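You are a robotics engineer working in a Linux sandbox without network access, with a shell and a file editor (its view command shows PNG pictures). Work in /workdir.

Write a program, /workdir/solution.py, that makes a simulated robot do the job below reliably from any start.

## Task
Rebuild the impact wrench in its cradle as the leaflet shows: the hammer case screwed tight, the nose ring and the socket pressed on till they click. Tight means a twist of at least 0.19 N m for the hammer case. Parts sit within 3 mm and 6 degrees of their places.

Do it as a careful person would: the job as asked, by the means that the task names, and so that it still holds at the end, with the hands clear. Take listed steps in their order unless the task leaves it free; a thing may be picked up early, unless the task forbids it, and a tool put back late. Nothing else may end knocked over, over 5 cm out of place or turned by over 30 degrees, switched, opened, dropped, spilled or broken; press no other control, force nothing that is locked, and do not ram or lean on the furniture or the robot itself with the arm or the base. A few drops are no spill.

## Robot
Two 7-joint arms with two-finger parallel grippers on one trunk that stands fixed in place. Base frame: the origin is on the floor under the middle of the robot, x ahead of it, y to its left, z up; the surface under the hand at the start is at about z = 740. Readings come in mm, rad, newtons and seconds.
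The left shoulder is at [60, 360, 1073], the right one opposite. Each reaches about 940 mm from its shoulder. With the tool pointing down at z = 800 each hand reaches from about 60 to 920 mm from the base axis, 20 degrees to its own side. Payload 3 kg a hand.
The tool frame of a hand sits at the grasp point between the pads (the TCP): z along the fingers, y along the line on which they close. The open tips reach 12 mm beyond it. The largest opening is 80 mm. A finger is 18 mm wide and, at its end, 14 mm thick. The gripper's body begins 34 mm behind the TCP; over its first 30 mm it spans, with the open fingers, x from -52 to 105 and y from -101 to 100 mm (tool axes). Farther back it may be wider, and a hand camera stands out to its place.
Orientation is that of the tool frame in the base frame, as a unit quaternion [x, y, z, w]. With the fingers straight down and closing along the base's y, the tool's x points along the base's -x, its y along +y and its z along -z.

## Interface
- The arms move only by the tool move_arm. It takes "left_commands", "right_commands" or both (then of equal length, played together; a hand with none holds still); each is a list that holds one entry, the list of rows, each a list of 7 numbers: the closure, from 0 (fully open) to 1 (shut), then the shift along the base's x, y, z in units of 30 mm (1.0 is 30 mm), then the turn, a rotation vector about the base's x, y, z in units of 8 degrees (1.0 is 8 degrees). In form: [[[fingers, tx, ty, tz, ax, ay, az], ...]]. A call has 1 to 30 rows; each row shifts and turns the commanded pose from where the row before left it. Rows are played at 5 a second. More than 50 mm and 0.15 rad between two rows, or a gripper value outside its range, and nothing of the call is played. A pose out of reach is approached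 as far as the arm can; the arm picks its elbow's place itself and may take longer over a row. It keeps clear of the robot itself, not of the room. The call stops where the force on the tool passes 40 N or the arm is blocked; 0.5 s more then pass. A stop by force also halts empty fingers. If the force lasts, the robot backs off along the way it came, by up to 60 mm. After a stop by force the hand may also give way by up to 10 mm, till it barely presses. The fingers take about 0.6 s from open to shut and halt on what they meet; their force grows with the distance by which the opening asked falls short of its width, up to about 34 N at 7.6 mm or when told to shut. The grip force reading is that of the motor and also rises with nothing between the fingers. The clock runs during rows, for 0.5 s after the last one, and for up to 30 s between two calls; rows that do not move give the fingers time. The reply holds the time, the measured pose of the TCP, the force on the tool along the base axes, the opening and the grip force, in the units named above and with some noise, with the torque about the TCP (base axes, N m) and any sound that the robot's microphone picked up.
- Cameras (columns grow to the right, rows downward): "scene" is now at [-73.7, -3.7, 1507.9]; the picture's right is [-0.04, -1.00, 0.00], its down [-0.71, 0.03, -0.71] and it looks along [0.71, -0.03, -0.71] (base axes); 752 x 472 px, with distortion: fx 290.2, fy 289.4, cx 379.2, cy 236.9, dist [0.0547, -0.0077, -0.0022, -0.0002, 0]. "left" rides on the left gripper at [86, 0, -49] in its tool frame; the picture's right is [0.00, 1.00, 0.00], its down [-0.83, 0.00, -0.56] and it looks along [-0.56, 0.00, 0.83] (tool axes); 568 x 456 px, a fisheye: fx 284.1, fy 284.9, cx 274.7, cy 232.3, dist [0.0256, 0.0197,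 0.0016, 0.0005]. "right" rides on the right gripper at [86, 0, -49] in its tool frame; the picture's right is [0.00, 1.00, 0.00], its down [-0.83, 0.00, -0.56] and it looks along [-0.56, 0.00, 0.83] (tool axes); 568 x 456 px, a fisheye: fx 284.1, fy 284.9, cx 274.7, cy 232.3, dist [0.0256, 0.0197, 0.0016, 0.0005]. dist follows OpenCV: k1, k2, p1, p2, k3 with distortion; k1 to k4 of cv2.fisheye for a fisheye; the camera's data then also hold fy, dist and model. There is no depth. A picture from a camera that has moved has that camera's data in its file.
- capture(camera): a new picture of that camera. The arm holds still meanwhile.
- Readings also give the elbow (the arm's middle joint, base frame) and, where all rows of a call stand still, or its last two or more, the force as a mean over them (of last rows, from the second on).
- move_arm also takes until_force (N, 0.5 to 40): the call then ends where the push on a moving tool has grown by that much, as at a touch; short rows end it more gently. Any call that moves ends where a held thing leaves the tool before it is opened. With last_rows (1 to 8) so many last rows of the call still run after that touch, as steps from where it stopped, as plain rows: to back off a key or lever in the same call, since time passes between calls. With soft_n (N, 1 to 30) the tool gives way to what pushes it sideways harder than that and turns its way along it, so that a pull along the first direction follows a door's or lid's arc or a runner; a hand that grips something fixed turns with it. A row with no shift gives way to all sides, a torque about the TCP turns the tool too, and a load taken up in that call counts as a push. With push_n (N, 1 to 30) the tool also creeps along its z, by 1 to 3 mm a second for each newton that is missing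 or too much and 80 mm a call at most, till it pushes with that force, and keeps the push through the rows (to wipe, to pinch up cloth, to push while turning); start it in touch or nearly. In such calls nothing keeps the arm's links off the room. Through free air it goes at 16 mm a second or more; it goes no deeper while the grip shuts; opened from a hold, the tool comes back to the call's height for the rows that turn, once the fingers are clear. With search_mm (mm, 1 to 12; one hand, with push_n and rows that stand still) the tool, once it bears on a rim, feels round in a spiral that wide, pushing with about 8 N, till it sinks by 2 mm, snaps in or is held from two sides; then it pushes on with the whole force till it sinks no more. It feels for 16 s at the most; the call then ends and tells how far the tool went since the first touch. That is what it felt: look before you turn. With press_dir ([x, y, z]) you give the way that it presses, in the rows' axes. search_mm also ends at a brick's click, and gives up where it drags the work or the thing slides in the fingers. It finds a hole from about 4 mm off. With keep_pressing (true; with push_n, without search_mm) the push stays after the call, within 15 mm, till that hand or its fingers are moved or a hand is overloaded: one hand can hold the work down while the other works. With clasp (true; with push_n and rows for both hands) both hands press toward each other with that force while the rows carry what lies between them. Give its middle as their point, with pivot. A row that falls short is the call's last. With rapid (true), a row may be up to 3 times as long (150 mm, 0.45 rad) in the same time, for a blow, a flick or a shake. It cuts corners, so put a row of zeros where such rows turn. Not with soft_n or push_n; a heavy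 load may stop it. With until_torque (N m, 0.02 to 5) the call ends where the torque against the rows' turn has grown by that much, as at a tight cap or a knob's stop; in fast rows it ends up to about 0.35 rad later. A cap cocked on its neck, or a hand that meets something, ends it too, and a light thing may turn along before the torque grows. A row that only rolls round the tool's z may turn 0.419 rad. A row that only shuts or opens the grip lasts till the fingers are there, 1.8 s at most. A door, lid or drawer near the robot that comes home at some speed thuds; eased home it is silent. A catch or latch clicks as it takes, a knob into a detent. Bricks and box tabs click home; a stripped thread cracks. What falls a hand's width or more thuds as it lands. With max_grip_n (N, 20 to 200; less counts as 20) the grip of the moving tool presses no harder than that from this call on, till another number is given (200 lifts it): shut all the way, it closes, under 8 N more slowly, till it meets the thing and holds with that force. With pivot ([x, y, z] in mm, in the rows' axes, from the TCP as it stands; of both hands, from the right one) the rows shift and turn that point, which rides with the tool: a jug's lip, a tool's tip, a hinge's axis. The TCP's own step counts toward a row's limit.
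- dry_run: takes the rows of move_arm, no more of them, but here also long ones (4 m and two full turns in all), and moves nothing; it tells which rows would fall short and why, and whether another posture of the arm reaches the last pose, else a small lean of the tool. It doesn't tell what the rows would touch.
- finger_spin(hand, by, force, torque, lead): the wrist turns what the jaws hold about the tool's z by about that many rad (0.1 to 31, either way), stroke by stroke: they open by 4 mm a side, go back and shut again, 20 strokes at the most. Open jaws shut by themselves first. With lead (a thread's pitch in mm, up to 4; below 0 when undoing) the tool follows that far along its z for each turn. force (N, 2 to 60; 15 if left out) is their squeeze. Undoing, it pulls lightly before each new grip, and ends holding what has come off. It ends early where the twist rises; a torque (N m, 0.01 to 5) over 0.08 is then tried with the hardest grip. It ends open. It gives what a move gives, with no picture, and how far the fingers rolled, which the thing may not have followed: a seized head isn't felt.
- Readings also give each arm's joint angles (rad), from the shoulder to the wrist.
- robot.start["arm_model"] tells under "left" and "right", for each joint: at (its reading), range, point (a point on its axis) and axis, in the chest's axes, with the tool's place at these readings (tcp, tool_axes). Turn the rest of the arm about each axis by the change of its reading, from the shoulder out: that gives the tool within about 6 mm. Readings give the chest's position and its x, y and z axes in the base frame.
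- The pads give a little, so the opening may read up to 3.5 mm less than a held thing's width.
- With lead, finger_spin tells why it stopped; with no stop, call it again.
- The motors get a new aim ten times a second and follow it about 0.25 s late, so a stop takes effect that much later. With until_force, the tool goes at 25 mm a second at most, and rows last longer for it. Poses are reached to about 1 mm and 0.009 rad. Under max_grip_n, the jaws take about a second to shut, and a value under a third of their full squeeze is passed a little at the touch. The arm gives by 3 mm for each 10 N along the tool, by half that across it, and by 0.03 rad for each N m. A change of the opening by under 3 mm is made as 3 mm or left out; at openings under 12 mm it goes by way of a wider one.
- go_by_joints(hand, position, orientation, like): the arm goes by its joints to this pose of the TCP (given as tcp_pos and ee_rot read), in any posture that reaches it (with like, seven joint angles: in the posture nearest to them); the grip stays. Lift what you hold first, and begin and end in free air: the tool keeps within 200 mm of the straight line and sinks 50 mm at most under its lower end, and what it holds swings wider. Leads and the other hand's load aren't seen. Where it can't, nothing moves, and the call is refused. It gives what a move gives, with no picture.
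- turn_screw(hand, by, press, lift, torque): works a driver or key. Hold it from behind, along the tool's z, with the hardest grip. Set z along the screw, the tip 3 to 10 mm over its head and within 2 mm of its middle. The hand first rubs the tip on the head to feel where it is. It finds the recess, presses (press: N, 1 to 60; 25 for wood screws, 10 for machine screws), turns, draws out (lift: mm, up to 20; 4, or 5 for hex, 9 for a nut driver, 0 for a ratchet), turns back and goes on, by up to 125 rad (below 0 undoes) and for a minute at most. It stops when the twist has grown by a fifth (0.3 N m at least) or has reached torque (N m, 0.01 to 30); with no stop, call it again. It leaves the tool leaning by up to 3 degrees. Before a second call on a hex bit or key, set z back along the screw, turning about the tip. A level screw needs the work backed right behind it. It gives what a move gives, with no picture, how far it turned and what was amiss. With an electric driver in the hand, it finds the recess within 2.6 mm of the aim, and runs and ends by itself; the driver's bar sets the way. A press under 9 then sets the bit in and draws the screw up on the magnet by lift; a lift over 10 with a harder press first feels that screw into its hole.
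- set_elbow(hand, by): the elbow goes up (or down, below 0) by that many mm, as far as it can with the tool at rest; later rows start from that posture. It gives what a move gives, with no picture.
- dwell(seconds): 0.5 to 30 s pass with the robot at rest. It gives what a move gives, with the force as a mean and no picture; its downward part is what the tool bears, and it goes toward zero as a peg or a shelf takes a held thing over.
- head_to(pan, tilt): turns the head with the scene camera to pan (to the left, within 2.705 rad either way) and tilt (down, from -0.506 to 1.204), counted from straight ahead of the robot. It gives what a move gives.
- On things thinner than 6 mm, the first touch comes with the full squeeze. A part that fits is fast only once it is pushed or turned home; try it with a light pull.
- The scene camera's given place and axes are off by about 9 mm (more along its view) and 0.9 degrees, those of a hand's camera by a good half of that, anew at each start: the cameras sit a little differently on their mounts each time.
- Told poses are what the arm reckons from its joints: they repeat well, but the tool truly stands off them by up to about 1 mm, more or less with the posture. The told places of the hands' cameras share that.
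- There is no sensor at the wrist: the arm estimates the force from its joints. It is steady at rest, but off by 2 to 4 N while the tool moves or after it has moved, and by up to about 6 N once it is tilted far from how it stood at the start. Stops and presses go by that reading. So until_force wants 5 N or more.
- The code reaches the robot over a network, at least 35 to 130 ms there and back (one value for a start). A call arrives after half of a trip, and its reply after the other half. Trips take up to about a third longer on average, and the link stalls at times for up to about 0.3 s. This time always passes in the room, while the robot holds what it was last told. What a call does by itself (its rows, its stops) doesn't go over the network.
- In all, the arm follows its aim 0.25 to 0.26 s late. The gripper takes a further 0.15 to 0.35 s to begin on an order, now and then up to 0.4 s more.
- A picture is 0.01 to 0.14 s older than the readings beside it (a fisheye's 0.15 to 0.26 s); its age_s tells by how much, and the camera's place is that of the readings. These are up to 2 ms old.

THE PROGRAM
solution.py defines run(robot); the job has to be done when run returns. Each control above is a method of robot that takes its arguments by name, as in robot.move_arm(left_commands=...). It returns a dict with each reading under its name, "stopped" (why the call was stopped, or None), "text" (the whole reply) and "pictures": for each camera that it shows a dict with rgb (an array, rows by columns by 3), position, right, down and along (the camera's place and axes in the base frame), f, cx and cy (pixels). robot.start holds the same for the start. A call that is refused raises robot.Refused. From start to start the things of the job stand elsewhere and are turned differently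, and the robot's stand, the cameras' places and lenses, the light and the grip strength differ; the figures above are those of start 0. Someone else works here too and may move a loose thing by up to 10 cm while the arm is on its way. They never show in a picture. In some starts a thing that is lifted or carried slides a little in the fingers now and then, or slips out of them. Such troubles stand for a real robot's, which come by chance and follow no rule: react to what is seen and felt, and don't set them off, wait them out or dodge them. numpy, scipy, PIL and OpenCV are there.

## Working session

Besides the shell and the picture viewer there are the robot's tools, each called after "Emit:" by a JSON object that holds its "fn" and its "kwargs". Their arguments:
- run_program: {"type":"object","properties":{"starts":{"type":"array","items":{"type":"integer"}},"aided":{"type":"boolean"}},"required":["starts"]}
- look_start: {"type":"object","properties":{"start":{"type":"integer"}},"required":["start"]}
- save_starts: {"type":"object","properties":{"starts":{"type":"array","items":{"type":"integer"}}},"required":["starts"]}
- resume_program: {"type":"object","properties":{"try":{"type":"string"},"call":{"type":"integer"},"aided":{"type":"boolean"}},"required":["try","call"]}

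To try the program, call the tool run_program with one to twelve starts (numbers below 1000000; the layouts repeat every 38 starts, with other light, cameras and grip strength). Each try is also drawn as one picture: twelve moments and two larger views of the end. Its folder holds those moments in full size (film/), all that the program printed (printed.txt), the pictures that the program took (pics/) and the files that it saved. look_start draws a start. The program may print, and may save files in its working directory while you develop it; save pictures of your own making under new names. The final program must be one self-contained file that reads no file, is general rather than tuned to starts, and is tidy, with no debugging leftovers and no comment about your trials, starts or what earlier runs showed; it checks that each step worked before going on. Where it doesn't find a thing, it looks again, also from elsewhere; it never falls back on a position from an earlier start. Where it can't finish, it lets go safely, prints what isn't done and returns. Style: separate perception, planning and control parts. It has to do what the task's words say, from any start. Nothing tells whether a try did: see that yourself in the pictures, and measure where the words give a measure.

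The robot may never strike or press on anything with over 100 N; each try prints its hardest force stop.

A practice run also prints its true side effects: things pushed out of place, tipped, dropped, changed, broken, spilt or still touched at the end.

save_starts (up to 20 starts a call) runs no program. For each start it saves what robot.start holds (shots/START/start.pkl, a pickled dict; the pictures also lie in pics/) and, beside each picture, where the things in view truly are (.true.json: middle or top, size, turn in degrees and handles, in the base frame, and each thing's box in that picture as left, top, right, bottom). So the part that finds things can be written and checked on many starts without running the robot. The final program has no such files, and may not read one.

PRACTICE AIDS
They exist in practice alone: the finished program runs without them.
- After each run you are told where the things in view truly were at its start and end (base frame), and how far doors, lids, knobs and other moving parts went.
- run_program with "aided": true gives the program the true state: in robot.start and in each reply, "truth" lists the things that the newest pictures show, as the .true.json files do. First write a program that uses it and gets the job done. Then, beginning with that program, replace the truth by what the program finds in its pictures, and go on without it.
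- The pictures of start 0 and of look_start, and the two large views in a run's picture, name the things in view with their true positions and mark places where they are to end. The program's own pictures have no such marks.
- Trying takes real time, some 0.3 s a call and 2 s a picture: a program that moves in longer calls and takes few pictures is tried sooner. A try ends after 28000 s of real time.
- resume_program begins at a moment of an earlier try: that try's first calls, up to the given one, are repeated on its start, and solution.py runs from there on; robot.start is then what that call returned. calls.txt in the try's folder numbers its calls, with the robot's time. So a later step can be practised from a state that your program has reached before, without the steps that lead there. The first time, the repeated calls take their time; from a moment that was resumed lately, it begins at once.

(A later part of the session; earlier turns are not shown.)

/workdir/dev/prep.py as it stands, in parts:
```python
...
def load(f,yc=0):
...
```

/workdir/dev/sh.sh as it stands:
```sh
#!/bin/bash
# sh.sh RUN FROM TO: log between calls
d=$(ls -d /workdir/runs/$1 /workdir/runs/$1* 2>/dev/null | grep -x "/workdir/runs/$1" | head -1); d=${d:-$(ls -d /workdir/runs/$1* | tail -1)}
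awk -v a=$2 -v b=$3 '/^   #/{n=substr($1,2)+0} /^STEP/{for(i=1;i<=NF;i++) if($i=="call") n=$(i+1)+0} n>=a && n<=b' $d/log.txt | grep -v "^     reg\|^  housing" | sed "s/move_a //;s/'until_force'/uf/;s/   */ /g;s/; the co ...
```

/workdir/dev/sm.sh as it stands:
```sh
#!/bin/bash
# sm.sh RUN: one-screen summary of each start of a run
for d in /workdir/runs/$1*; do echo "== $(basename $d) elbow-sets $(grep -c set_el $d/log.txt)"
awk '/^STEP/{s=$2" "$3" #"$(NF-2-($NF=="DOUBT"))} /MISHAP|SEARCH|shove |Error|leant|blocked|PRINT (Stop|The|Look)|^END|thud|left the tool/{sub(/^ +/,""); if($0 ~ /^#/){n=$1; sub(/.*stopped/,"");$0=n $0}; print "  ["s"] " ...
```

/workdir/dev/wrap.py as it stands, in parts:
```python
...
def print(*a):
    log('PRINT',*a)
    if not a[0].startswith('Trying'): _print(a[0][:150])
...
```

```bash
cd /workdir && cat src/55_plan.py
```

```text
# ======================================================================
# Planning: grasps and places
# ======================================================================

# The angles between the tool and a part's axis at which the part may be taken.
SLANTS = [0] + [sign * angle for angle in (10, 20, 30, 38, 45, 52, 60) for sign in (1, -1)]
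WIDE_SLANTS = [0] + [sign * angle for angle in (20, 45, 60, 75, 90, 105, 120, 135) for sign in (1, -1)]


@dataclass
class Option:
    """A pose of the tool and what speaks against it."""
    tool: Pose
    cost: float


def easiest(arm, options, relief, to_beat=np.inf):
    """The cheapest option once the arm's strain is added to its cost, or None."""
    best = None
    for option in sorted(options, key=lambda option: option.cost)[:16]:
        if option.cost < to_beat:
            option.cost += arm.best_posture(option.tool, relief)[1]
        if option.cost < to_beat:
            best, to_beat = option, option.cost
    return best


@dataclass
class Grasp(Option):
    """Where the tool goes to take a thing, how that then is in the tool's frame, and the opening."""
    thing: Thing
    load: Thing
    opening: float


def pad_contact(part, tool, half_width=9):
    """The length of the part's waist that lies between the pads, with the tool in the part's frame."""
    _, low, high = part.waist
    points = tool.local(np.arange(low + 0.25, high, 0.5)[:, None] * UP)
    return 0.5 * np.sum((np.abs(points[:, 0]) < half_width) & (points[:, 2] > -7) & (points[:, 2] < FINGERTIP - 1))


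def fouls(part, tool):
    """Whether the hand would touch the part anywhere but at its waist."""
    width = part.waist[0]
    return (part.shape.distance(tool(fingers(width + 2).skin)).min() < 0.3
            or PALM.distance(tool.local(part.shape.skin)).min() < 1.5)


def make_grasp(arm, thing, pose, tool, spare, relief):
    """The grasp at a tool pose, drawn back as far as the surroundings ask; None if it would not hold."""
    def way_back(clearance):
        return max(0.0, clearance - gap) / -tool.axis[2]

    part, (width, low, high) = thing.part, thing.part.waist
    opening = min(width + spare, 80)
    gap = min(relief.hand_gap(tool, w) for w in (opening, width))
    ample = pad_contact(part, pose.inv() @ tool.shifted(-way_back(2.4) * tool.axis)) >= 5
    back = way_back(1.4 if ample else 0.4)
    tool = tool.shifted(-back * tool.axis)
    contact = pad_contact(part, pose.inv() @ tool)
    if contact < min(5, 0.4 * (high - low)) or fouls(part, pose.inv() @ tool):
        return None
    if min(relief.hand_gap(tool.shifted(-way * tool.axis), opening) for way in (0, 8, 20, 40)) < 0.1:
        return None
    cramped = relief.hand_gap(tool, opening, 6) < -1
    slant, camera_low = angle_between(tool.axis, -pose.axis), tool.R[:, 0] @ pose.axis < 0
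    cost = (slant / 15 + camera_low * slant / (2 * width) + lean_of(tool) / 30 + arm.wrist_turn(tool)[1] / 150
            + back / 4 + 8 / contact + 1.5 * cramped + (13 - spare) / 5 + 8 * tool.R[2, 1] ** 2 + 6 * relief.bars(tool))
    return Grasp(tool, cost, thing, Thing(part, tool.inv() @ pose), opening)


def grasps(arm, thing, relief, anyhow=False):
    """The grasps that suit building a thing in, or (anyhow) all that lift it; the cheapest first."""
    part, found = thing.part, []
    holds = part.holds + tuple(np.arange(part.waist[1] + 7, part.waist[2] - 9, 12)) * anyhow
    for way in [thing] + [thing.upturned] * part.two_way:
        level_roll = heading(way.pose.R.T @ np.cross(UP, way.pose.axis)) - 90
        for roll, slant, hold in product(np.arange(0, 360, 15), WIDE_SLANTS if anyhow else SLANTS, holds):
            tool = way.pose @ Pose(tool_axes(level_roll + roll, slant), hold * UP)
            if lean_of(tool) < 60.5 and arm.may_reach(tool):
                found += [make_grasp(arm, thing, way.pose, tool, spare, relief) for spare in (13, 8)]
    return sorted(filter(None, found), key=lambda grasp: grasp.cost)


@dataclass
class Setting(Option):
    """How a held part is set down: its home, and how far above it the fingers let go."""
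    home: Pose
    fall: float


def best_setting(arm, load, homes, relief, most_fall, to_beat=np.inf):
    """The cheapest way to bring a load, given in the tool's frame, to one of its homes; or None."""
    found, width = [], load.part.waist[0]
    for home in homes:
        tool = home @ load.pose.inv()
        if lean_of(tool) > 66 or not arm.may_reach(tool):
            continue
        fall = max(0.0, 0.6 - min(relief.hand_gap(tool, opening, 1) for opening in (width + 6, width)))
        if fall <= most_fall:
            cramped = relief.hand_gap(tool.shifted(fall * UP), width + 6, 4) < 0
            backward = max(0.0, tool.axis @ arm.outward) + max(0.0, -tool.axis[0])
            slantwise = abs(wrap(heading(tool.R[:, 1]) - 90 + 50 * SIDES[arm.side], 180))
            cost = fall / 4 + cramped + 5 * backward + slantwise / 60 + arm.wrist_turn(tool)[1] / 100
            found.append(Setting(tool, cost + 6 * relief.bars(tool), home, fall))
    return easiest(arm, found, relief, to_beat)


@dataclass
class Plan:
    """How a thing is taken and set down."""
    grasp: Grasp
    setting: Setting
    cost: float


def best_plan(arm, options, homes, relief, most_fall):
    """The cheapest way to take a thing by one of these grasps to one of the homes, or None."""
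    best, to_beat = None, np.inf
    for grasp in options[:300]:
        if grasp.cost > to_beat - 0.3:
            break
        setting = best_setting(arm, grasp.load, homes, relief, most_fall, to_beat - grasp.cost)
        cost = grasp.cost + setting.cost + arm.best_posture(grasp.tool, relief)[1] if setting else np.inf
        if cost < to_beat:
            best, to_beat = Plan(grasp, setting, cost), cost
    return best


def relocation(arm, thing, places, homes, relief):
    """A plan to one of the places (lists of poses), if possible to one from which it can be built in."""
    options, fallback = grasps(arm, thing, relief, anyhow=True), None
    for poses in places if options else ():
        plan = best_plan(arm, options, poses, relief, 3)
        waiting = plan and at_rest(thing.part, plan.setting.home)
        if plan and best_plan(arm, grasps(arm, waiting, relief), homes, relief, thing.part.fall):
            return plan
        fallback = fallback or plan
    return fallback


@dataclass
class Shove(Grasp):
    """The open fingers astride a thing, and the shift by which they push it."""
    shift: np.ndarray


def best_shove(arm, thing, relief, way=24):
    """The best way to push a thing toward free room, or None."""
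    points, options = thing.pose(thing.part.shape.skin), []
    for yaw, hold in product(range(0, 360, 15), (0.25, 0.5, 0.75)):
        tool = Pose(tool_axes(yaw), thing.pose(hold * thing.part.shape.height * UP))
        between = points[np.abs(tool.local(points)[:, 0]) < 12]
        opening = 2 * np.abs(tool.local(between)[:, 1]).max() + 7
        for shift in (way * tool.R[:, 1], -way * tool.R[:, 1]):
            gap = min(relief.hand_gap(tool.shifted(share * shift), round(opening)) for share in (0, 0.5, 1))
            start = tool.shifted(max(0.8 - gap, points[:, 2].max() - tool.p[2] - 30) * UP)
            bite = between[:, 2].max() - start.p[2] + FINGERTIP
            if opening < 80 and bite > 3 and arm.may_reach(start) and relief.gap(points + shift, 2) > -2.5:
                crowded = np.mean(relief.heights(points + shift, 25) > points[:, 2].min() + 3)
                cost = 3 * crowded + 4 / bite + abs(hold - 0.5) + arm.wrist_turn(start)[1] / 300 + relief.bars(start)
                options.append(Shove(start, cost, thing, Thing(thing.part, start.inv() @ thing.pose), opening, shift))
    return easiest(arm, options, relief)


def rests(arm, thing, spot, tilt):
    """Poses with this tilt in which a part can wait on a level spot; if it lies, its top is toward the arm."""
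    shape, pose = thing.part.shape, thing.pose
    tilted = turn((0, 1, 0), tilt - pose.tilt) @ turn(UP, -heading(pose.axis)) @ pose.R
    yaws = (0, -25, 25, -50, 50) if tilt in thing.part.lying_tilts else range(0, 360, 20)
    turns = [turn(UP, heading(arm.shoulder - spot) + yaw) @ tilted for yaw in yaws]
    return [Pose(R, spot - R @ shape.middle - ((shape.skin - shape.middle) @ R[2]).min() * UP) for R in turns]


def at_rest(part, pose):
    """A part that was let go on a level place; if it only leans, it has tipped back onto its base."""
    points = pose(part.shape.skin)
    righted = pose.turned(swing(pose.axis, UP), points[points[:, 2].argmin()])
    return Thing(part, righted if pose.tilt < 40 else pose, 0.4)


def viewpoints(arm, thing, relief, screens):
    """Two tool poses that show a thing from close by and from different sides."""
    middle, options = thing.middle, []
    points = thing.pose(thing.part.shape.coarse_skin)
    across = np.cross(UP, arm.shoulder - middle)
    for yaw, lean in product(range(0, 360, 30), (0, 15, 30)):
        tool = Pose(tool_axes(yaw), middle + (50 + 1.1 * thing.part.shape.radius) * UP)
        tool = relief.raised(tool.turned(turn(across, lean), middle))
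        eye = tool(NOMINAL_MOUNT.p)
        hidden = np.any([shape.hides(pose.local(points), pose.local(eye)) for shape, pose in screens], 0).mean()
        strain = arm.best_posture(tool, relief)[1] if arm.may_reach(tool) else np.inf
        if np.isfinite(strain):
            cost = 3 * hidden + lean / 30 + strain + arm.wrist_turn(tool)[1] / 150 + np.linalg.norm(eye - middle) / 100
            options.append((tool, eye - middle, cost + 6 * relief.bars(tool)))
    pairs = [(a[2] + b[2] + abs(angle_between(a[1], b[1]) - 55) / 12, a[0], b[0]) for a, b in combinations(options, 2)]
    return min(pairs, key=lambda pair: pair[0])[1:] if pairs else ()


def station(arm, housing, relief, bearing=0.0):
    """Where an idle hand waits and watches the work; with a bearing, from nearer the robot."""
    tool = camera_at(housing.p + (-10, 0, 66) + 265 * arm.outward, -90 * SIDES[arm.side], 35)
    return relief.raised(tool.turned(turn(UP, bearing * SIDES[arm.side]), housing.p))


def open_air(arm, housing):
    """A pose high over the arm's half of the bench, from which it gets everywhere."""
    return Pose(tool_axes(-45 * SIDES[arm.side]), housing.p + (-60, 0, 170) + 240 * arm.outward)


def showing(arm, held, housing, relief):
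    """Poses for a holding hand and for the other one, whose camera then sees the underside of the load."""
    spot = housing.p + (-60, 0, 185)
    tools = [Pose(turn(np.cross(UP, arm.outward), tilt) @ turn(UP, yaw), spot) @ held.inv()
             for tilt, yaw in product((25, 45, 65), range(0, 360, 15))]
    options = [Option(tool, 2 * max(tool.axis @ arm.outward, 0) + lean_of(tool) / 30 + arm.wrist_turn(tool)[1] / 150
                      + 6 * relief.bars(tool)) for tool in tools]
    holder = easiest(arm, options, relief) or options[0]
    return holder.tool, camera_at(spot - 150 * arm.outward - 30 * UP, 90 * SIDES[arm.side], 55)


def from_above(arm, point, relief, opening):
    """The handiest pose that points straight down at a point."""
    tools = [Pose(tool_axes(yaw), point) for yaw in range(0, 360, 15)]
    return min(tools, key=lambda tool: arm.wrist_turn(tool)[1] - 20 * min(relief.hand_gap(tool, opening), 0))


def watching_bearing(arm, plan):
    """The bearing from which this idle arm sees the part past the fingers that hold it."""
    load, home = plan.grasp.load, plan.setting.home
    eye = plan.setting.tool.local(home.p + 265 * arm.outward + 40 * UP)
    hidden = fingers(load.part.waist[0]).hides(load.pose(load.part.shape.skin), eye, 0.5)
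    return 50.0 if hidden.mean() > 0.75 else 0.0


def free_spots(arm, chart, bare, relief, radius, count=3):
    """Level places, bare for some way around, where the arm works with ease."""
    heights = relief.heights(chart.points.reshape(-1, 3), 2).reshape(bare.shape)
    kernel = disc(radius / 2 + 3)
    flat = cv2.dilate(heights, kernel) - cv2.erode(heights, kernel) < 1
    low = np.pad(bare & (heights < TABLE + BOARD_THICKNESS + 1), 1).astype(np.uint8)
    room = 2 * cv2.distanceTransform(low, cv2.DIST_L2, 5)[1:-1, 1:-1]
    reach = np.linalg.norm((chart.points - arm.shoulder)[..., :2], axis=-1)
    merit = np.minimum(room - radius, 45) - np.abs(reach - 600) / 4 + np.minimum(chart.points[..., 1] - relief.wall_y, 230)
    merit[~flat | (room <= radius)] = -np.inf
    spots = []
    while len(spots) < count and np.isfinite(merit.max()):
        cell = np.unravel_index(merit.argmax(), merit.shape)
        spots.append(np.r_[chart.points[cell][:2], heights[cell]])
        merit[np.linalg.norm(chart.points - chart.points[cell], axis=-1) < 70] = -np.inf
    return spots
```

```bash
cd /workdir && dev/sm.sh 032 | awk '{k=$0; gsub(/#[0-9]+/,"",k); if(k==p){c++} else {if(c) print "    (x" c+1 ")"; c=0; print}; p=k}' | cut -c1-150 | head -130
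```

```text
== 032_start10 elbow-sets 0
  [16 socket #339] PRINT The wrench is rebuilt.
  [16 socket #339] END call 382 t=1053s cpu=123
== 032_start14 elbow-sets 0
  [1 rotor #49] shove (array([643.63, 383.91, 761.65]), np.float64(71.06120622630804), array([ 6.21, 23.18,  0.  ]))
  [1 rotor #49] MISHAP the fingers met something on their way to the rotor
  [1 rotor #57] MISHAP the fingers do not hold the rotor
  [1 rotor #67] shove (array([644.27, 385.18, 761.65]), np.float64(71.02663805701872), array([-6.21, 23.18,  0.  ]))
  [12 anvil #286] SEARCH right ['anvil']
  [12 anvil #312] shove None
  [16 socket #421] PRINT The wrench is rebuilt.
  [16 socket #421] END call 455 t=1291s cpu=209
== 032_start15 elbow-sets 0
  [15 nose #340] #353 in row 2 (right hand): the held thing left the tool; the commanded pose is now the measured one 
  [15 nose #340] MISHAP the right hand did not get to where it was sent
  [16 socket #381] PRINT The wrench is rebuilt.
  [16 socket #381] END call 415 t=1122s cpu=131
== 032_start16 elbow-sets 0
  [2 bearing #66] MISHAP the bearing plate has moved
  [2 bearing #76] SEARCH left ['bearing plate']
  [16 socket #375] PRINT The wrench is rebuilt.
  [16 socket #375] END call 408 t=1109s cpu=133
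== 032_start17 elbow-sets 0
  [11 hammer #228] MISHAP the hammer has moved
  [11 hammer #238] SEARCH right ['hammer']
  [16 socket #380] PRINT The wrench is rebuilt.
  [16 socket #380] END call 413 t=1100s cpu=128
== 032_start19 elbow-sets 0
  [8 cam #174] MISHAP the cam shaft has moved
  [8 cam #184] SEARCH left ['cam shaft']
  [16 socket #372] PRINT The wrench is rebuilt.
  [16 socket #372] END call 406 t=1098s cpu=133
== 032_start20 elbow-sets 0
  [0 stator #30] MISHAP the stator does not go into its place
    (x2)
  [0 stator #138] SEARCH left ['stator']
  [2 bearing #212] MISHAP the bearing plate has moved
    (x2)
  [2 bearing #224] MISHAP the bearing plate does not go into its place
    (x2)
  [3 planet #338] MISHAP the fingers met something on their way to the planet carrier
    (x5)
  [3 planet #378] SEARCH left []
  [3 planet #402] MISHAP the fingers met something on their way to the planet carrier
  [6 planet #479] #488 in row 9 (left hand): the held thing left the tool; the commanded pose is now the measured one 
  [6 planet #479] MISHAP the fingers do not hold the planet gear
  [6 planet #489] SEARCH left ['planet gear']
  [8 cam #567] MISHAP the cam shaft does not go into its place
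    (x2)
  [8 cam #658] #659 in row 19 (left hand): the held thing left the tool; the commanded pose is now the measured one 
  [8 cam #658] MISHAP the fingers do not hold the cam shaft
  [8 cam #664] SEARCH left ['cam shaft']
  [8 cam #688] MISHAP the cam shaft does not go into its place
    (x12)
  [8 cam #1220] PRINT Stopping: the cam shaft could not be built in. Not built in: cam shaft, spring seat, spring, hammer, anv
  [8 cam #1220] END call 1265 t=2162s cpu=320
== 032_start21 elbow-sets 0
  [6 planet #159] SEARCH left ['planet gear']
  [16 socket #428] PRINT The wrench is rebuilt.
  [16 socket #428] END call 464 t=1244s cpu=166
== 032_start27 elbow-sets 0
  [6 planet #144] MISHAP the planet gear does not sit right
  [6 planet #169] shove None
  [6 planet #169] MISHAP the planet gear cannot be taken as it lies
  [6 planet #181] shove None
  [6 planet #181] MISHAP the planet gear cannot be taken as it lies
  [6 planet #189] shove None
  [6 planet #189] MISHAP the planet gear cannot be taken as it lies
  [6 planet #197] shove None
  [6 planet #197] MISHAP the planet gear cannot be taken as it lies
  [6 planet #205] shove None
  [6 planet #205] MISHAP the planet gear cannot be taken as it lies
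  [6 planet #213] MISHAP the planet gear does not go into its place
  [16 socket #486] PRINT The wrench is rebuilt.
  [16 socket #486] END call 523 t=1315s cpu=174
== 032_start3 elbow-sets 0
  [2 bearing #65] MISHAP the fingers met something on their way to the bearing plate
  [2 bearing #77] SEARCH left ['bearing plate']
  [4 planet #135] #145 in row 8 (left hand): the held thing left the tool; the commanded pose is now the measured one 
  [4 planet #135] MISHAP the fingers do not hold the planet gear
  [6 planet #183] SEARCH left ['planet gear']
  [16 socket #434] PRINT The wrench is rebuilt.
  [16 socket #434] END call 466 t=1238s cpu=174
```

```bash
cd /workdir && dev/sh.sh 032_start20 0 75 170 | head -120; ls runs/032_start20 | head -20
```

```text
 #1 l11 [565.5 142.7 920.9] F[-0.9 0.6 -0.9] w10.1 E313,1364 q-0.1,0.7 
 #4 l11 [566. 408.1 921.1] F[-0.2 0.1 0.4] w79.9 E371,1378 q0.0,0.7 
 #7 l17 [550.1 422.6 921.2] F[1. 0.3 0. ] w45.0 E375,1382 q-0.0,0.7 
 #10 l10 [629.9 252.7 920.8] F[0. 0.7 0.1] w79.9 E343,1352 q-0.1,0.8 
 #13 l10 [750.2 402.8 920.8] F[-2.1 0.8 -0.9] w9.0 E388,1289 q-0.1,0.9 
 #16 l10 [812. 221.1 936.6] F[-0.8 2.6 0.7] w45.0 E335,1238 q0.1,1.0 
 #19 l14 [786. 408. 944.5] F[-0.7 0.4 1.1] w79.9 E357,1296 q0.2,0.6 
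 #22 l11 [827.6 142.9 953.2] F[-0.9 0.2 -0.5] w79.9 E257,1246 q0.1,0.7 
 #25 l12 [735.8 223.9 920.6] F[-0.4 1.5 0.3] w45.0 E272,1286 q0.2,0.9 
 #28 l9 [569.6 239.2 920.5] F[-0.2 0.8 0.1] w79.9 E309,1372 q0.1,0.7 
 board [699.97 265.46 739.92] t0.0@-90 y-0.1 s0.44
 board [698.92 -252.19 739.77] t0.0@-34 y-0.9 s0.66
 found cam shaft [696. 382. 770.] t29 s0.66
 found rotor [765. 184. 780.] t0 s0.65
 found planet gear [786. 294. 758.] t3 s0.65
 found ring gear [572. 385. 750.] t12 s0.64
 found planet gear [775. 257. 758.] t3 s0.63
 found stator [566. 269. 762.] t20 s0.61
 found planet gear [775. 334. 758.] t2 s0.61
 found planet carrier [618. 194. 758.] t3 s0.60
 found bearing plate [841. 180. 750.] t16 s0.48
 found nose ring [773. -298. 755.] t0 s0.77
 found socket [748. -414. 754.] t89 s0.75
 found thrust washer [696. -249. 759.] t1 s0.75
 found spring [754. -170. 760.] t1 s0.74
 found hammer [642. -453. 755.] t1 s0.65
 found spring seat [630. -186. 761.] t1 s0.54
 found anvil [845. -321. 761.] t1 s0.53
 found hammer case [841. -218. 772.] t87 s0.39
STEP 0 stator call 30 t=335s cpu=70
 #31 r28 [654.6 -165. 889.7] F[-1. 0.5 -1.9] w79.9 E-336,1319 q0.8,0.7 
 #32 l16 [566.7 269. 839.5] F[0.9 0.9 1.2] w79.9 E302,1347 q0.2,0.5 
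 #34 l23 [567. 269.1 839.8] F[-1.1 1.3 -0.2] w79.9 E341,1348 q-0.1,0.5 
 rec stator [570.79 267.84 747.47] t16.8@173 y-145.0 s0.52
 plan cost 7.7 grasp [560.76 269.15 780.98] lean 17 yaw -22 home [666.11 0.22 771.39] t0.0@0 y-150.0 fall 20.1
 #36 l20 [547. 270.8 825.9] F[-0.9 0.6 0.2] w59.0 E307,1348 q0.4,-0.0 
 reach_f stator [571.95 267.31 747.47] t16.8@173 y-145.0 s0.48
 #38 l15 {uf: 8} [562.4 268.7 777.8] F[-0.3 0.3 2.1] w59.0 E307,1314 q0.4,-0.1 
 #39 l4 [562.4 268.7 777.8] F[-0.3 0.5 1.9] w46.1 E307,1314 q0.4,-0.1 
 #40 l19 [667. 0.1 860.8] F[-1.8 1.3 -2. ] w46.1 E191,1251 q0.2,0.9 
 held stator [667.6 1.37 828.24] t1.6@165 y-149.8 s0.53
 slid [1.3 0.77 -2.66] [-0.34 -1.37 -0.13]
 #43 l7 [668.6 -1.4 858.4] F[-1.7 0.5 -3.2] w45.7 E191,1245 q0.2,0.9 
 held stator [668.36 0.35 825.99] t1.5@165 y-149.4 s0.55
 slid [0.39 0.09 -0.05] [-0.36 -1.51 -0.34]
 #46 l5 [668.5 -3.8 847. ] F[-1.2 -0.3 -2. ] w45.7 E189,1234 q0.2,1.0 
 #47 l21 {uf: 6} [668.6 -3.8 845.8] F[-0.6 -0.2 -1.5] w45.7 E189,1234 q0.2,1.0 stopped in row 4 (left hand): touch 
 #48 l5 [668.5 -2.8 849. ] F[-1.1 -0.1 -2.2] w45.7 E190,1236 q0.2,1.0 
 held stator [667.71 -0.9 816.84] t0.2@145 y-149.8 s0.53
 slid [-0.15 -0.02 0.03] [-0.05 -0.26 -0.03]
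 #51 l4 [668.4 -2.7 847.5] F[-1.1 -0.2 -2.1] w45.7 E190,1235 q0.2,1.0 
 #52 l21 {uf: 6} [668.2 -2.8 835.5] F[-0.9 1.4 -0.1] w45.7 E188,1230 q0.2,0.9 stopped in row 11 (left hand): touch 
 #53 l8 [668.5 -2.8 849.7] F[-0.9 0.6 -2.5] w45.7 E190,1234 q0.2,1.0 
 held stator [667.55 -0.5 816.93] t0.3@-80 y-149.7 s0.54
 slid [-0.06 -0.01 -0.01] [-0.05 -0.24 -0.05]
 #56 l4 [669.2 -3.1 847.4] F[-1.5 0.9 -1.2] w45.7 E190,1233 q0.2,1.0 
 #57 l21 {uf: 6} [668.9 -2.5 835.7] F[-1.1 -0.2 -0.2] w45.7 E189,1228 q0.2,0.9 stopped in row 14 (left hand): touch 
 #58 l8 [669.3 -4. 849. ] F[-1. 0.7 -2. ] w45.7 E190,1233 q0.2,1.0 
 held stator [668.13 -1.51 816.38] t0.5@-56 y-149.7 s0.52
 slid [0.2 -0.04 0.09] [-0.01 0.3 -0.06]
 #61 l4 [668.3 -3.5 847.6] F[-0.3 1.2 -0.9] w45.7 E191,1234 q0.2,1.0 
 #62 l4 [667.2 -3.5 847. ] F[0.5 0.9 -0.6] w45.7 E191,1235 q0.2,1.0 
 #63 l21 {uf: 6} [667.1 -2.8 828.1] F[-1.4 1.7 -0.8] w45.7 E188,1226 q0.2,0.9 stopped in row 20 (left hand): touch 
 #64 l10 [667.4 -3.2 849.5] F[0. 0.5 -2.2] w45.7 E192,1237 q0.2,1.0 
 held stator [666.68 -1.15 816.87] t0.1@-119 y-149.6 s0.53
 slid [0.02 -0.03 0.07] [-0.03 0.15 -0.07]
 #67 l4 [668.6 -2.1 848.2] F[0. 0.4 -2.5] w45.7 E192,1236 q0.2,1.0 
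 #68 l21 {uf: 6} [668.6 -2. 835.4] F[0.3 1.3 -1.2] w45.7 E190,1230 q0.2,0.9 stopped in row 13 (left hand): touch 
 #69 l8 [668.6 -2.3 849.4] F[0.4 1. -2.6] w45.7 E192,1237 q0.2,1.0 
 held stator [667.83 -0.09 816.58] t0.2@170 y-150.1 s0.54
 slid [-0.06 -0.01 0. ] [-0.02 -0.14 -0.01]
 #72 l4 [668.8 -3.5 847.7] F[0.7 1.8 -0.7] w45.7 E192,1235 q0.2,1.0 
 #73 l21 {uf: 6} [667.9 -3.5 835.9] F[1. 0.4 -1.2] w45.7 E190,1230 q0.2,0.9 stopped in row 14 (left hand): touch 
 #74 l8 [669.2 -4.3 849.2] F[-0.2 2.2 -3.9] w45.7 E192,1235 q0.2,1.0 
 MISHAP the stator does not go into its place
PRINT Trying again: the stator does not go into its place.
STEP 0 stator call 74 t=435s cpu=80 DOUBT
 #75 l29 [647.8 484.9 788.3] F[-0.4 -0.7 -2. ] w45.7 E367,1279 q0.2,0.6 
calls.txt
film
film.png
log.txt
pics
printed.txt
s0030.pkl
s0082.pkl
s0134.pkl
s0138.pkl
s0162.pkl
s0195.pkl
s0212.pkl
s0218.pkl
s0224.pkl
s0272.pkl
s0321.pkl
s0338.pkl
s0346.pkl
s0354.pkl
```

```bash
cd /workdir && cat src/35_calib.py src/70_survey.py
```

```text
# ======================================================================
# Perception: how the camera sits on the hand
# ======================================================================

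def top_view(view, box, height):
    """The picture laid flat on a level plane (1 pixel a mm) and where that is trustworthy."""
    x, y = np.meshgrid(np.arange(box[0], box[1]), np.arange(box[2], box[3]), indexing="ij")
    points = np.dstack([x, y, np.full(x.shape, height)]).astype(float)
    pixels = view.project(points)
    slant = np.sum((points - view.eye) ** 2, -1) / abs(view.eye[2] - height)
    good = view.framed(pixels) & (pixels[..., 1] < view.centre[1] + 65) & (slant < 480)
    return sample(view.smooth, pixels), good


def match_bench(views, box, height, span, half=13):
    """Marks on the bench that two views share: rows of (view, view, ray, ray)."""
    flats, matches = [], []
    for view in views:
        flat, good = top_view(view, box, height)
        grey = np.log(flat.mean(-1) + 8)
        grey = cv2.GaussianBlur(grey, (0, 0), 1) - cv2.GaussianBlur(grey, (0, 0), 5)
        good = cv2.erode(good.astype(np.uint8), np.ones((2 * half + 9,) * 2, np.uint8))
        good[:half + span], good[-half - span:], good[:, :half + span], good[:, -half - span:] = 0, 0, 0, 0
        flats.append((grey, good))
    for i, (grey, good) in enumerate(flats):
        corners = cv2.goodFeaturesToTrack(np.clip(grey, -0.12, 0.12), 120, 0.02, 12, mask=good, blockSize=13)
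        for c, r in [] if corners is None else corners[:, 0].astype(int):
            patch, wide = grey[r - half:r + half + 1, c - half:c + half + 1], half + span
            for j, (other, other_good) in enumerate(flats):
                if j == i or not other_good[r, c]:
                    continue
                around = other[r - wide:r + wide + 1, c - wide:c + wide + 1]
                peak = sharp_peak(cv2.matchTemplate(around, patch, cv2.TM_CCOEFF_NORMED))
                if peak is not None:
                    here = np.array([box[0] + r, box[2] + c, height], float)
                    there = here + [*(peak - span), 0]
                    rays = unit(views[i].camera.local(here)), unit(views[j].camera.local(there))
                    matches.append((i, j, *rays[0], *rays[1]))
    return np.array(matches).reshape(-1, 8)


def sharp_peak(likeness):
    """The place of a high and pointed peak, finer than a pixel, or None."""
    a, b = np.unravel_index(likeness.argmax(), likeness.shape)
    if likeness[a, b] < 0.8 or min(a, b) == 0 or max(a, b) == len(likeness) - 1:
        return None
    n = likeness[a - 1:a + 2, b - 1:b + 2].astype(float)
    mixed = (n[2, 2] + n[0, 0] - n[0, 2] - n[2, 0]) / 4
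    bend = -np.array([[n[0, 1] + n[2, 1] - 2 * n[1, 1], mixed], [mixed, n[1, 0] + n[1, 2] - 2 * n[1, 1]]])
    if np.linalg.eigvalsh(bend)[0] < 0.015:
        return None
    fine = np.linalg.solve(bend, [(n[2, 1] - n[0, 1]) / 2, (n[1, 2] - n[1, 0]) / 2])
    return np.array([a, b]) + fine if np.abs(fine).max() <= 1 else None


def adjust_bundle(views, matches, mount, slack):
    """The mount, within slack (mm) of the given one, and the small errors of the told tool poses
    that make matching rays meet. Returns the mount, the cameras' poses and the marks' heights."""
    first, second = matches[:, 0].astype(int), matches[:, 1].astype(int)
    tools = np.array([v.tool.R for v in views]), np.array([v.tool.p for v in views])
    scale = np.r_[slack, [0.01] * 3, np.tile([0.3] * 3 + [0.0008] * 3, len(views))]

    def place(x):
        x = (x * scale).reshape(-1, 6)
        new = Pose(Rotation.from_rotvec(x[0, 3:]).as_matrix() @ mount.R, mount.p + x[0, :3])
        R = Rotation.from_rotvec(x[1:, 3:]).as_matrix() @ tools[0] @ new.R
        p = tools[1] + tools[0] @ new.p + x[1:, :3]
        a = np.einsum("nij,nj->ni", R[first], matches[:, 2:5])
        b = np.einsum("nij,nj->ni", R[second], matches[:, 5:8])
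        base, normal = p[second] - p[first], np.cross(a, b)
        far = np.sum(np.cross(base, b) * normal, 1) / np.sum(normal ** 2, 1)
        return new, R, p, np.sum(base * unit(normal), 1), p[first, 2] + a[:, 2] * far

    def errors(x):
        gap = place(x)[3] / 0.3
        return np.r_[gap / (1 + gap ** 2) ** 0.25, x]

    new, R, p, gap, heights = place(least_squares(errors, np.zeros(len(scale))).x)
    return new, [Pose(*pair) for pair in zip(R, p)], heights[np.abs(gap) < 0.5]


def pad_edges(opening):
    """Points and tangents on three edges of each finger pad, in the tool's frame."""
    rows = []
    for side in (-1, 1):
        rows += [(8.75, side * (opening / 2 + y), 9.7, 0, 1, 0) for y in np.arange(2.5, 8.6)]
        rows += [(-8.75, side * (opening / 2 + y), -5.4, 0, 1, 0) for y in np.arange(2.5, 6.6)]
        rows += [(8.75, side * (opening / 2 + 9.3), z, 0, 0, 1) for z in np.arange(-3.5, 8.6, 1.5)]
    return np.array(rows)[:, :3], np.array(rows)[:, 3:]


def seat_on_fingers(views, mount):
    """Shifts the mount until the fingers are where the pictures show them; also gives the score."""
    def measure(trial, reach):
        rows, gaps, clear = [], [], []
        for view in views:
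            view.remount(trial)
            points, tangents = pad_edges(view.opening)
            points, pixels = view.tool(points), view.project(view.tool(points))
            normals = unit(view.project(points + 0.1 * tangents @ view.tool.R.T) - pixels)[:, ::-1] * [1, -1]
            gap, strength = view.edge_offsets(pixels, normals, reach)
            rows.append(-pixel_rates(view, points, pixels, normals) @ view.tool.R)
            gaps.append(gap)
            clear.append(strength)
        return np.vstack(rows), np.concatenate(gaps), np.concatenate(clear)

    def score(trial, reach):
        _, gaps, clear = measure(trial, reach)
        return float(np.mean(clear * np.exp(-(gaps / (0.6 * reach)) ** 2)))

    mount = max((mount.shifted((0, 0, dz)) for dz in np.arange(-16, 16.1)), key=lambda m: score(m, 4))
    for reach in (6, 4, 3, 2, 2):
        rows, gaps, clear = measure(mount, reach)
        weighted = rows.T * clear / (1 + (gaps / (0.5 * reach)) ** 2) ** 2
        mount = mount.shifted(np.linalg.solve(weighted @ rows + np.eye(3), weighted @ gaps))
    return mount, score(mount, 1.5)


def calibrate(views, box, height):
    """Finds the camera's mount and the bench's height, and corrects the views. None if unsure."""
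    matches = match_bench(views, box, height, 18)
    if len(matches) < 60:
        return None
    mount, _, _ = adjust_bundle(views, matches, NOMINAL_MOUNT, (6, 6, 0.1))
    mount, _ = seat_on_fingers(views, mount)
    matches = match_bench(views, box, height, 7)
    if len(matches) < 60:
        return None
    mount, _, _ = adjust_bundle(views, matches, mount, (0.5, 0.5, 0.1))
    mount, score = seat_on_fingers(views, mount)
    _, cameras, heights = adjust_bundle(views, matches, mount, (0.01, 0.01, 0.01))
    for view, camera in zip(views, cameras):
        view.tool = camera @ mount.inv()
        view.remount(mount)
    levels = np.arange(height - 6, height + 6, 0.1)[:, None]
    votes = sum(np.exp(-((heights - levels - up) / 0.4) ** 2).sum(1) for up in (0, BOARD_THICKNESS))
    return (mount, float(levels[votes.argmax(), 0])) if score > 0.45 else None
# ======================================================================
# The first look round
# ======================================================================

# Camera places for the survey of the left half: yaw, lean, x and y from the bore, and the opening.
SURVEY = [(0, 0, -175, 135, 10), (0, 0, -175, 400, 80), (-90, 0, -105, 500, 45), (-90, 0, -25, 330, 80),
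          (-90, 0, 95, 480, 10), (-70, 10, 125, 300, 45), (0, 15, 35, 400, 80), (0, 20, 75, 135, 80),
          (50, 0, 25, 150, 45), (70, 0, -115, 150, 80)]
CLOSE_SURVEY = [(0, 0, -150, 60, 80), (-60, 0, -20, 170, 80)]
ASIDES = [(0, 0, 0), (-30, 25, 0), (20, -20, -15)]


def survey_pose(side, bore, stop):
    yaw, lean, x, y, _ = stop
    return camera_at((bore[0] + x, bore[1] + y * SIDES[side], TABLE + 230), yaw * SIDES[side], lean)


def find_wrench(arms, pictures):
    """Roughly the middle of the red wrench, from the first pictures or else from other places."""
    red = red_middle([View(pictures[arm.side], 80, NOMINAL_MOUNT) for arm in arms])
    for x, y in ((480, 170), (640, 200), (480, 380)):
        if red is None:
            move_together(arms, [camera_at((x, y * SIDES[arm.side], TABLE + 330)) for arm in arms], still=5)
            red = red_middle([arm.look() for arm in arms])
    if red is None:
        raise GiveUp("the wrench is not to be found")
    return red


def take_survey(arms, bore):
    """For each side, the pictures from the survey's places."""
    views = {arm.side: [] for arm in arms}
    for stop in SURVEY:
        for arm in arms:
            arm.set_opening(stop[-1])
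        move_together(arms, [survey_pose(arm.side, bore, stop) for arm in arms], still=5)
        for arm in arms:
            views[arm.side].append(arm.look())
    return views


def adjust_arm(arm, views, red):
    """Learns the arm's camera and the table from its views. Returns the housing as this arm sees it."""
    x, y = int(red[0]), sorted(int(red[1]) + SIDES[arm.side] * dy for dy in (-50, 550))
    found = calibrate(views, (x - 250, x + 230, *y), TABLE)
    if found is None:
        raise Mishap(f"the {arm.side} camera could not be calibrated")
    arm.mount, table = found
    arm.shift_frame((TABLE - table) * UP, views)
    arm.table_tone = Chart(views, (x - 240, x + 160, *y), TABLE).table_tone()
    for view in views:
        view.table_tone = arm.table_tone
    housing = find_housing(views, red)
    if housing.score < 0.25:
        raise Mishap(f"the {arm.side} camera does not show the housing")
    return housing.pose


def map_bench(arms, views, red):
    """Finds the housing, the boards, the leaflet and the parts, in one frame for both arms."""
    seen = [adjust_arm(arm, views[arm.side], red) for arm in arms]
    housing = Pose(turn(UP, np.mean([pose.yaw for pose in seen])), np.mean([pose.p for pose in seen], 0))
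    if np.linalg.norm(seen[0].p - seen[1].p) > 6:
        raise Mishap("the two hands see the housing in different places")
    for arm, pose in zip(arms, seen):
        arm.shift_frame((housing.p - pose.p) * (1, 1, 0), views[arm.side])
    charts = {side: half_chart(views[side], housing, side) for side in SIDES}
    boards = {side: find_board(views[side], charts[side], BOARDS[side]).pose for side in SIDES}
    bench = Bench(housing, boards, find_leaflet(list(charts.values()), housing))
    first_hammer_part = STEPS.index(SEAT)
    bench.explore("left", views["left"], STEPS[:first_hammer_part], False)
    bench.explore("right", views["right"], STEPS[first_hammer_part:], False)
    return bench


def survey(arms, pictures):
    """The bench, looked over again from a little aside if the pictures do not tell enough."""
    red = find_wrench(arms, pictures)
    for aside in ASIDES:
        try:
            return map_bench(arms, take_survey(arms, red - RED_FROM_BORE * level(0) + aside), red)
        except Mishap as mishap:
            print(f"Looking again: {mishap}.")
    raise GiveUp("the bench could not be made out")
```

```bash
cd /workdir && ls shots/20 shots/20/pics 2>/dev/null; python3 - <<'E'
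import json,glob
for f in sorted(glob.glob('shots/20/pics/*.true.json')):
    d=json.load(open(f))
    print(f)
    for t in (d if isinstance(d,list) else d.get('things',d)):
        print('  ',str(t)[:200])
    break
E
head -c 1500 runs/032_start20/printed.txt; ls runs/032_start20/pics | head -30
```

```text
shots/20:
pics
start.pkl

shots/20/pics:
000_left.json
000_left.png
000_left.true.json
000_right.json
000_right.png
000_right.true.json
000_scene.json
000_scene.png
000_scene.true.json
shots/20/pics/000_left.true.json
   {'name': 'copper wound stator', 'centre': [566.0, 269.0, 762.0], 'size': [46.0, 46.0, 32.0], 'yaw': -113.0, 'tilt': 21, 'foot_top_z': [737.0, 788.0], 'box': [263, 133, 303, 172]}
   {'name': 'magnet rotor', 'centre': [765.0, 184.0, 781.0], 'size': [25.0, 25.0, 64.0], 'yaw': 8.0, 'tilt': 0, 'foot_top_z': [749.0, 813.0], 'box': [217, 267, 236, 301]}
   {'name': 'bearing plate', 'centre': [840.0, 180.0, 751.0], 'size': [49.0, 49.0, 12.0], 'yaw': 124.0, 'tilt': 14, 'foot_top_z': [737.0, 765.0], 'box': [217, 292, 244, 310]}
   {'name': 'planet carrier', 'centre': [618.0, 194.0, 758.0], 'size': [38.0, 38.0, 19.0], 'yaw': -64.0, 'tilt': 0, 'foot_top_z': [749.0, 768.0], 'box': [211, 174, 240, 202]}
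   {'name': 'brass planet gear', 'centre': [775.0, 335.0, 758.0], 'size': [14.0, 14.0, 9.0], 'yaw': -90.0, 'tilt': 0, 'foot_top_z': [754.0, 763.0], 'box': [316, 272, 326, 284]}
   {'name': 'brass planet gear', 'centre': [785.0, 295.0, 758.0], 'size': [14.0, 14.0, 9.0], 'yaw': -90.0, 'tilt': 0, 'foot_top_z': [754.0, 763.0], 'box': [291, 278, 301, 288]}
   {'name': 'brass planet gear', 'centre': [775.0, 257.0, 758.0], 'size': [14.0, 14.0, 9.0], 'yaw': -90.0, 'tilt': 0, 'foot_top_z': [754.0, 763.0], 'box': [268, 273, 277, 283]}
   {'name': 'ring gear', 'centre': [572.0, 386.0, 751.0], 'size': [49.0, 49.0, 14.0], 'yaw': -110.0, 'tilt': 12, 'foot_top_z': [738.0, 765.0], 'box': [352, 136, 391, 177]}
   {'name': 'cam shaft', 'centre': [696.0, 382.0, 771.0], 'size': [37.0, 37.0, 50.0], 'yaw': 93.0, 'tilt': 29, 'foot_top_z': [739.0, 802.0], 'box': [338, 224, 371, 255]}
   {'name': 'brass spring seat', 'centre': [629.0, -186.0, 761.0], 'size': [32.0, 32.0, 8.0], 'yaw': -91.0, 'tilt': 0, 'foot_top_z': [757.0, 765.0], 'box': [12, 196, 27, 214]}
   {'name': 'blue spring', 'centre': [753.0, -170.0, 760.0], 'size': [28.0, 28.0, 22.0], 'yaw': 141.0, 'tilt': 0, 'foot_top_z': [749.0, 771.0], 'box': [42, 253, 60, 271]}
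   {'name': 'impact hammer', 'centre': [641.0, -453.0, 755.0], 'size': [47.0, 47.0, 29.0], 'yaw': -149.0, 'tilt': 0, 'foot_top_z': [740.0, 769.0], 'box': [-61, 201, -38, 227]}
   {'name': 'winged anvil', 'centre': [844.0, -321.0, 761.0], 'size': [21.0, 42.0, 43.0], 'yaw': -115.0, 'tilt': 0, 'foot_top_z': [740.0, 783.0], 'box': [14, 278, 33, 301]}
   {'name': 'white thrust washer', 'centre': [695.0, -249.0, 758.0], 'size': [30.0, 30.0, 3.0], 'yaw': -91.0, 'tilt': 0, 'foot_top_z': [757.0, 760.0], 'box': [7, 229, 19, 243]}
   {'name': 'hammer case', 'centre': [837.0, -220.0, 776.0], 'size': [60.0, 60.0, 94.0], 'yaw': -23.0, 'tilt': 82, 'foot_top_z': [740.0, 813.0], 'box': [31, 275, 67, 322]}
   {'name': 'rubber nose ring', 'centre': [772.0, -298.0, 754.0], 'size': [50.0, 50.0, 11.0], 'yaw': -91.0, 'tilt': 0, 'foot_top_z': [749.0, 760.0], 'box': [6, 254, 26, 275]}
Stopping: the cam shaft could not be built in. Not built in: cam shaft, spring seat, spring, hammer, anvil, thrust washer, hammer case, nose ring, soc
000_left.json
000_left.png
000_right.json
000_right.png
000_scene.json
000_scene.png
002_left.json
002_left.png
003_right.json
003_right.png
006_left.json
006_left.png
007_right.json
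007_right.png
009_left.json
009_left.png
010_right.json
010_right.png
013_left.json
013_left.png
014_right.json
014_right.png
016_left.json
016_left.png
017_right.json
017_right.png
020_left.json
020_left.png
021_right.json
021_right.png
```

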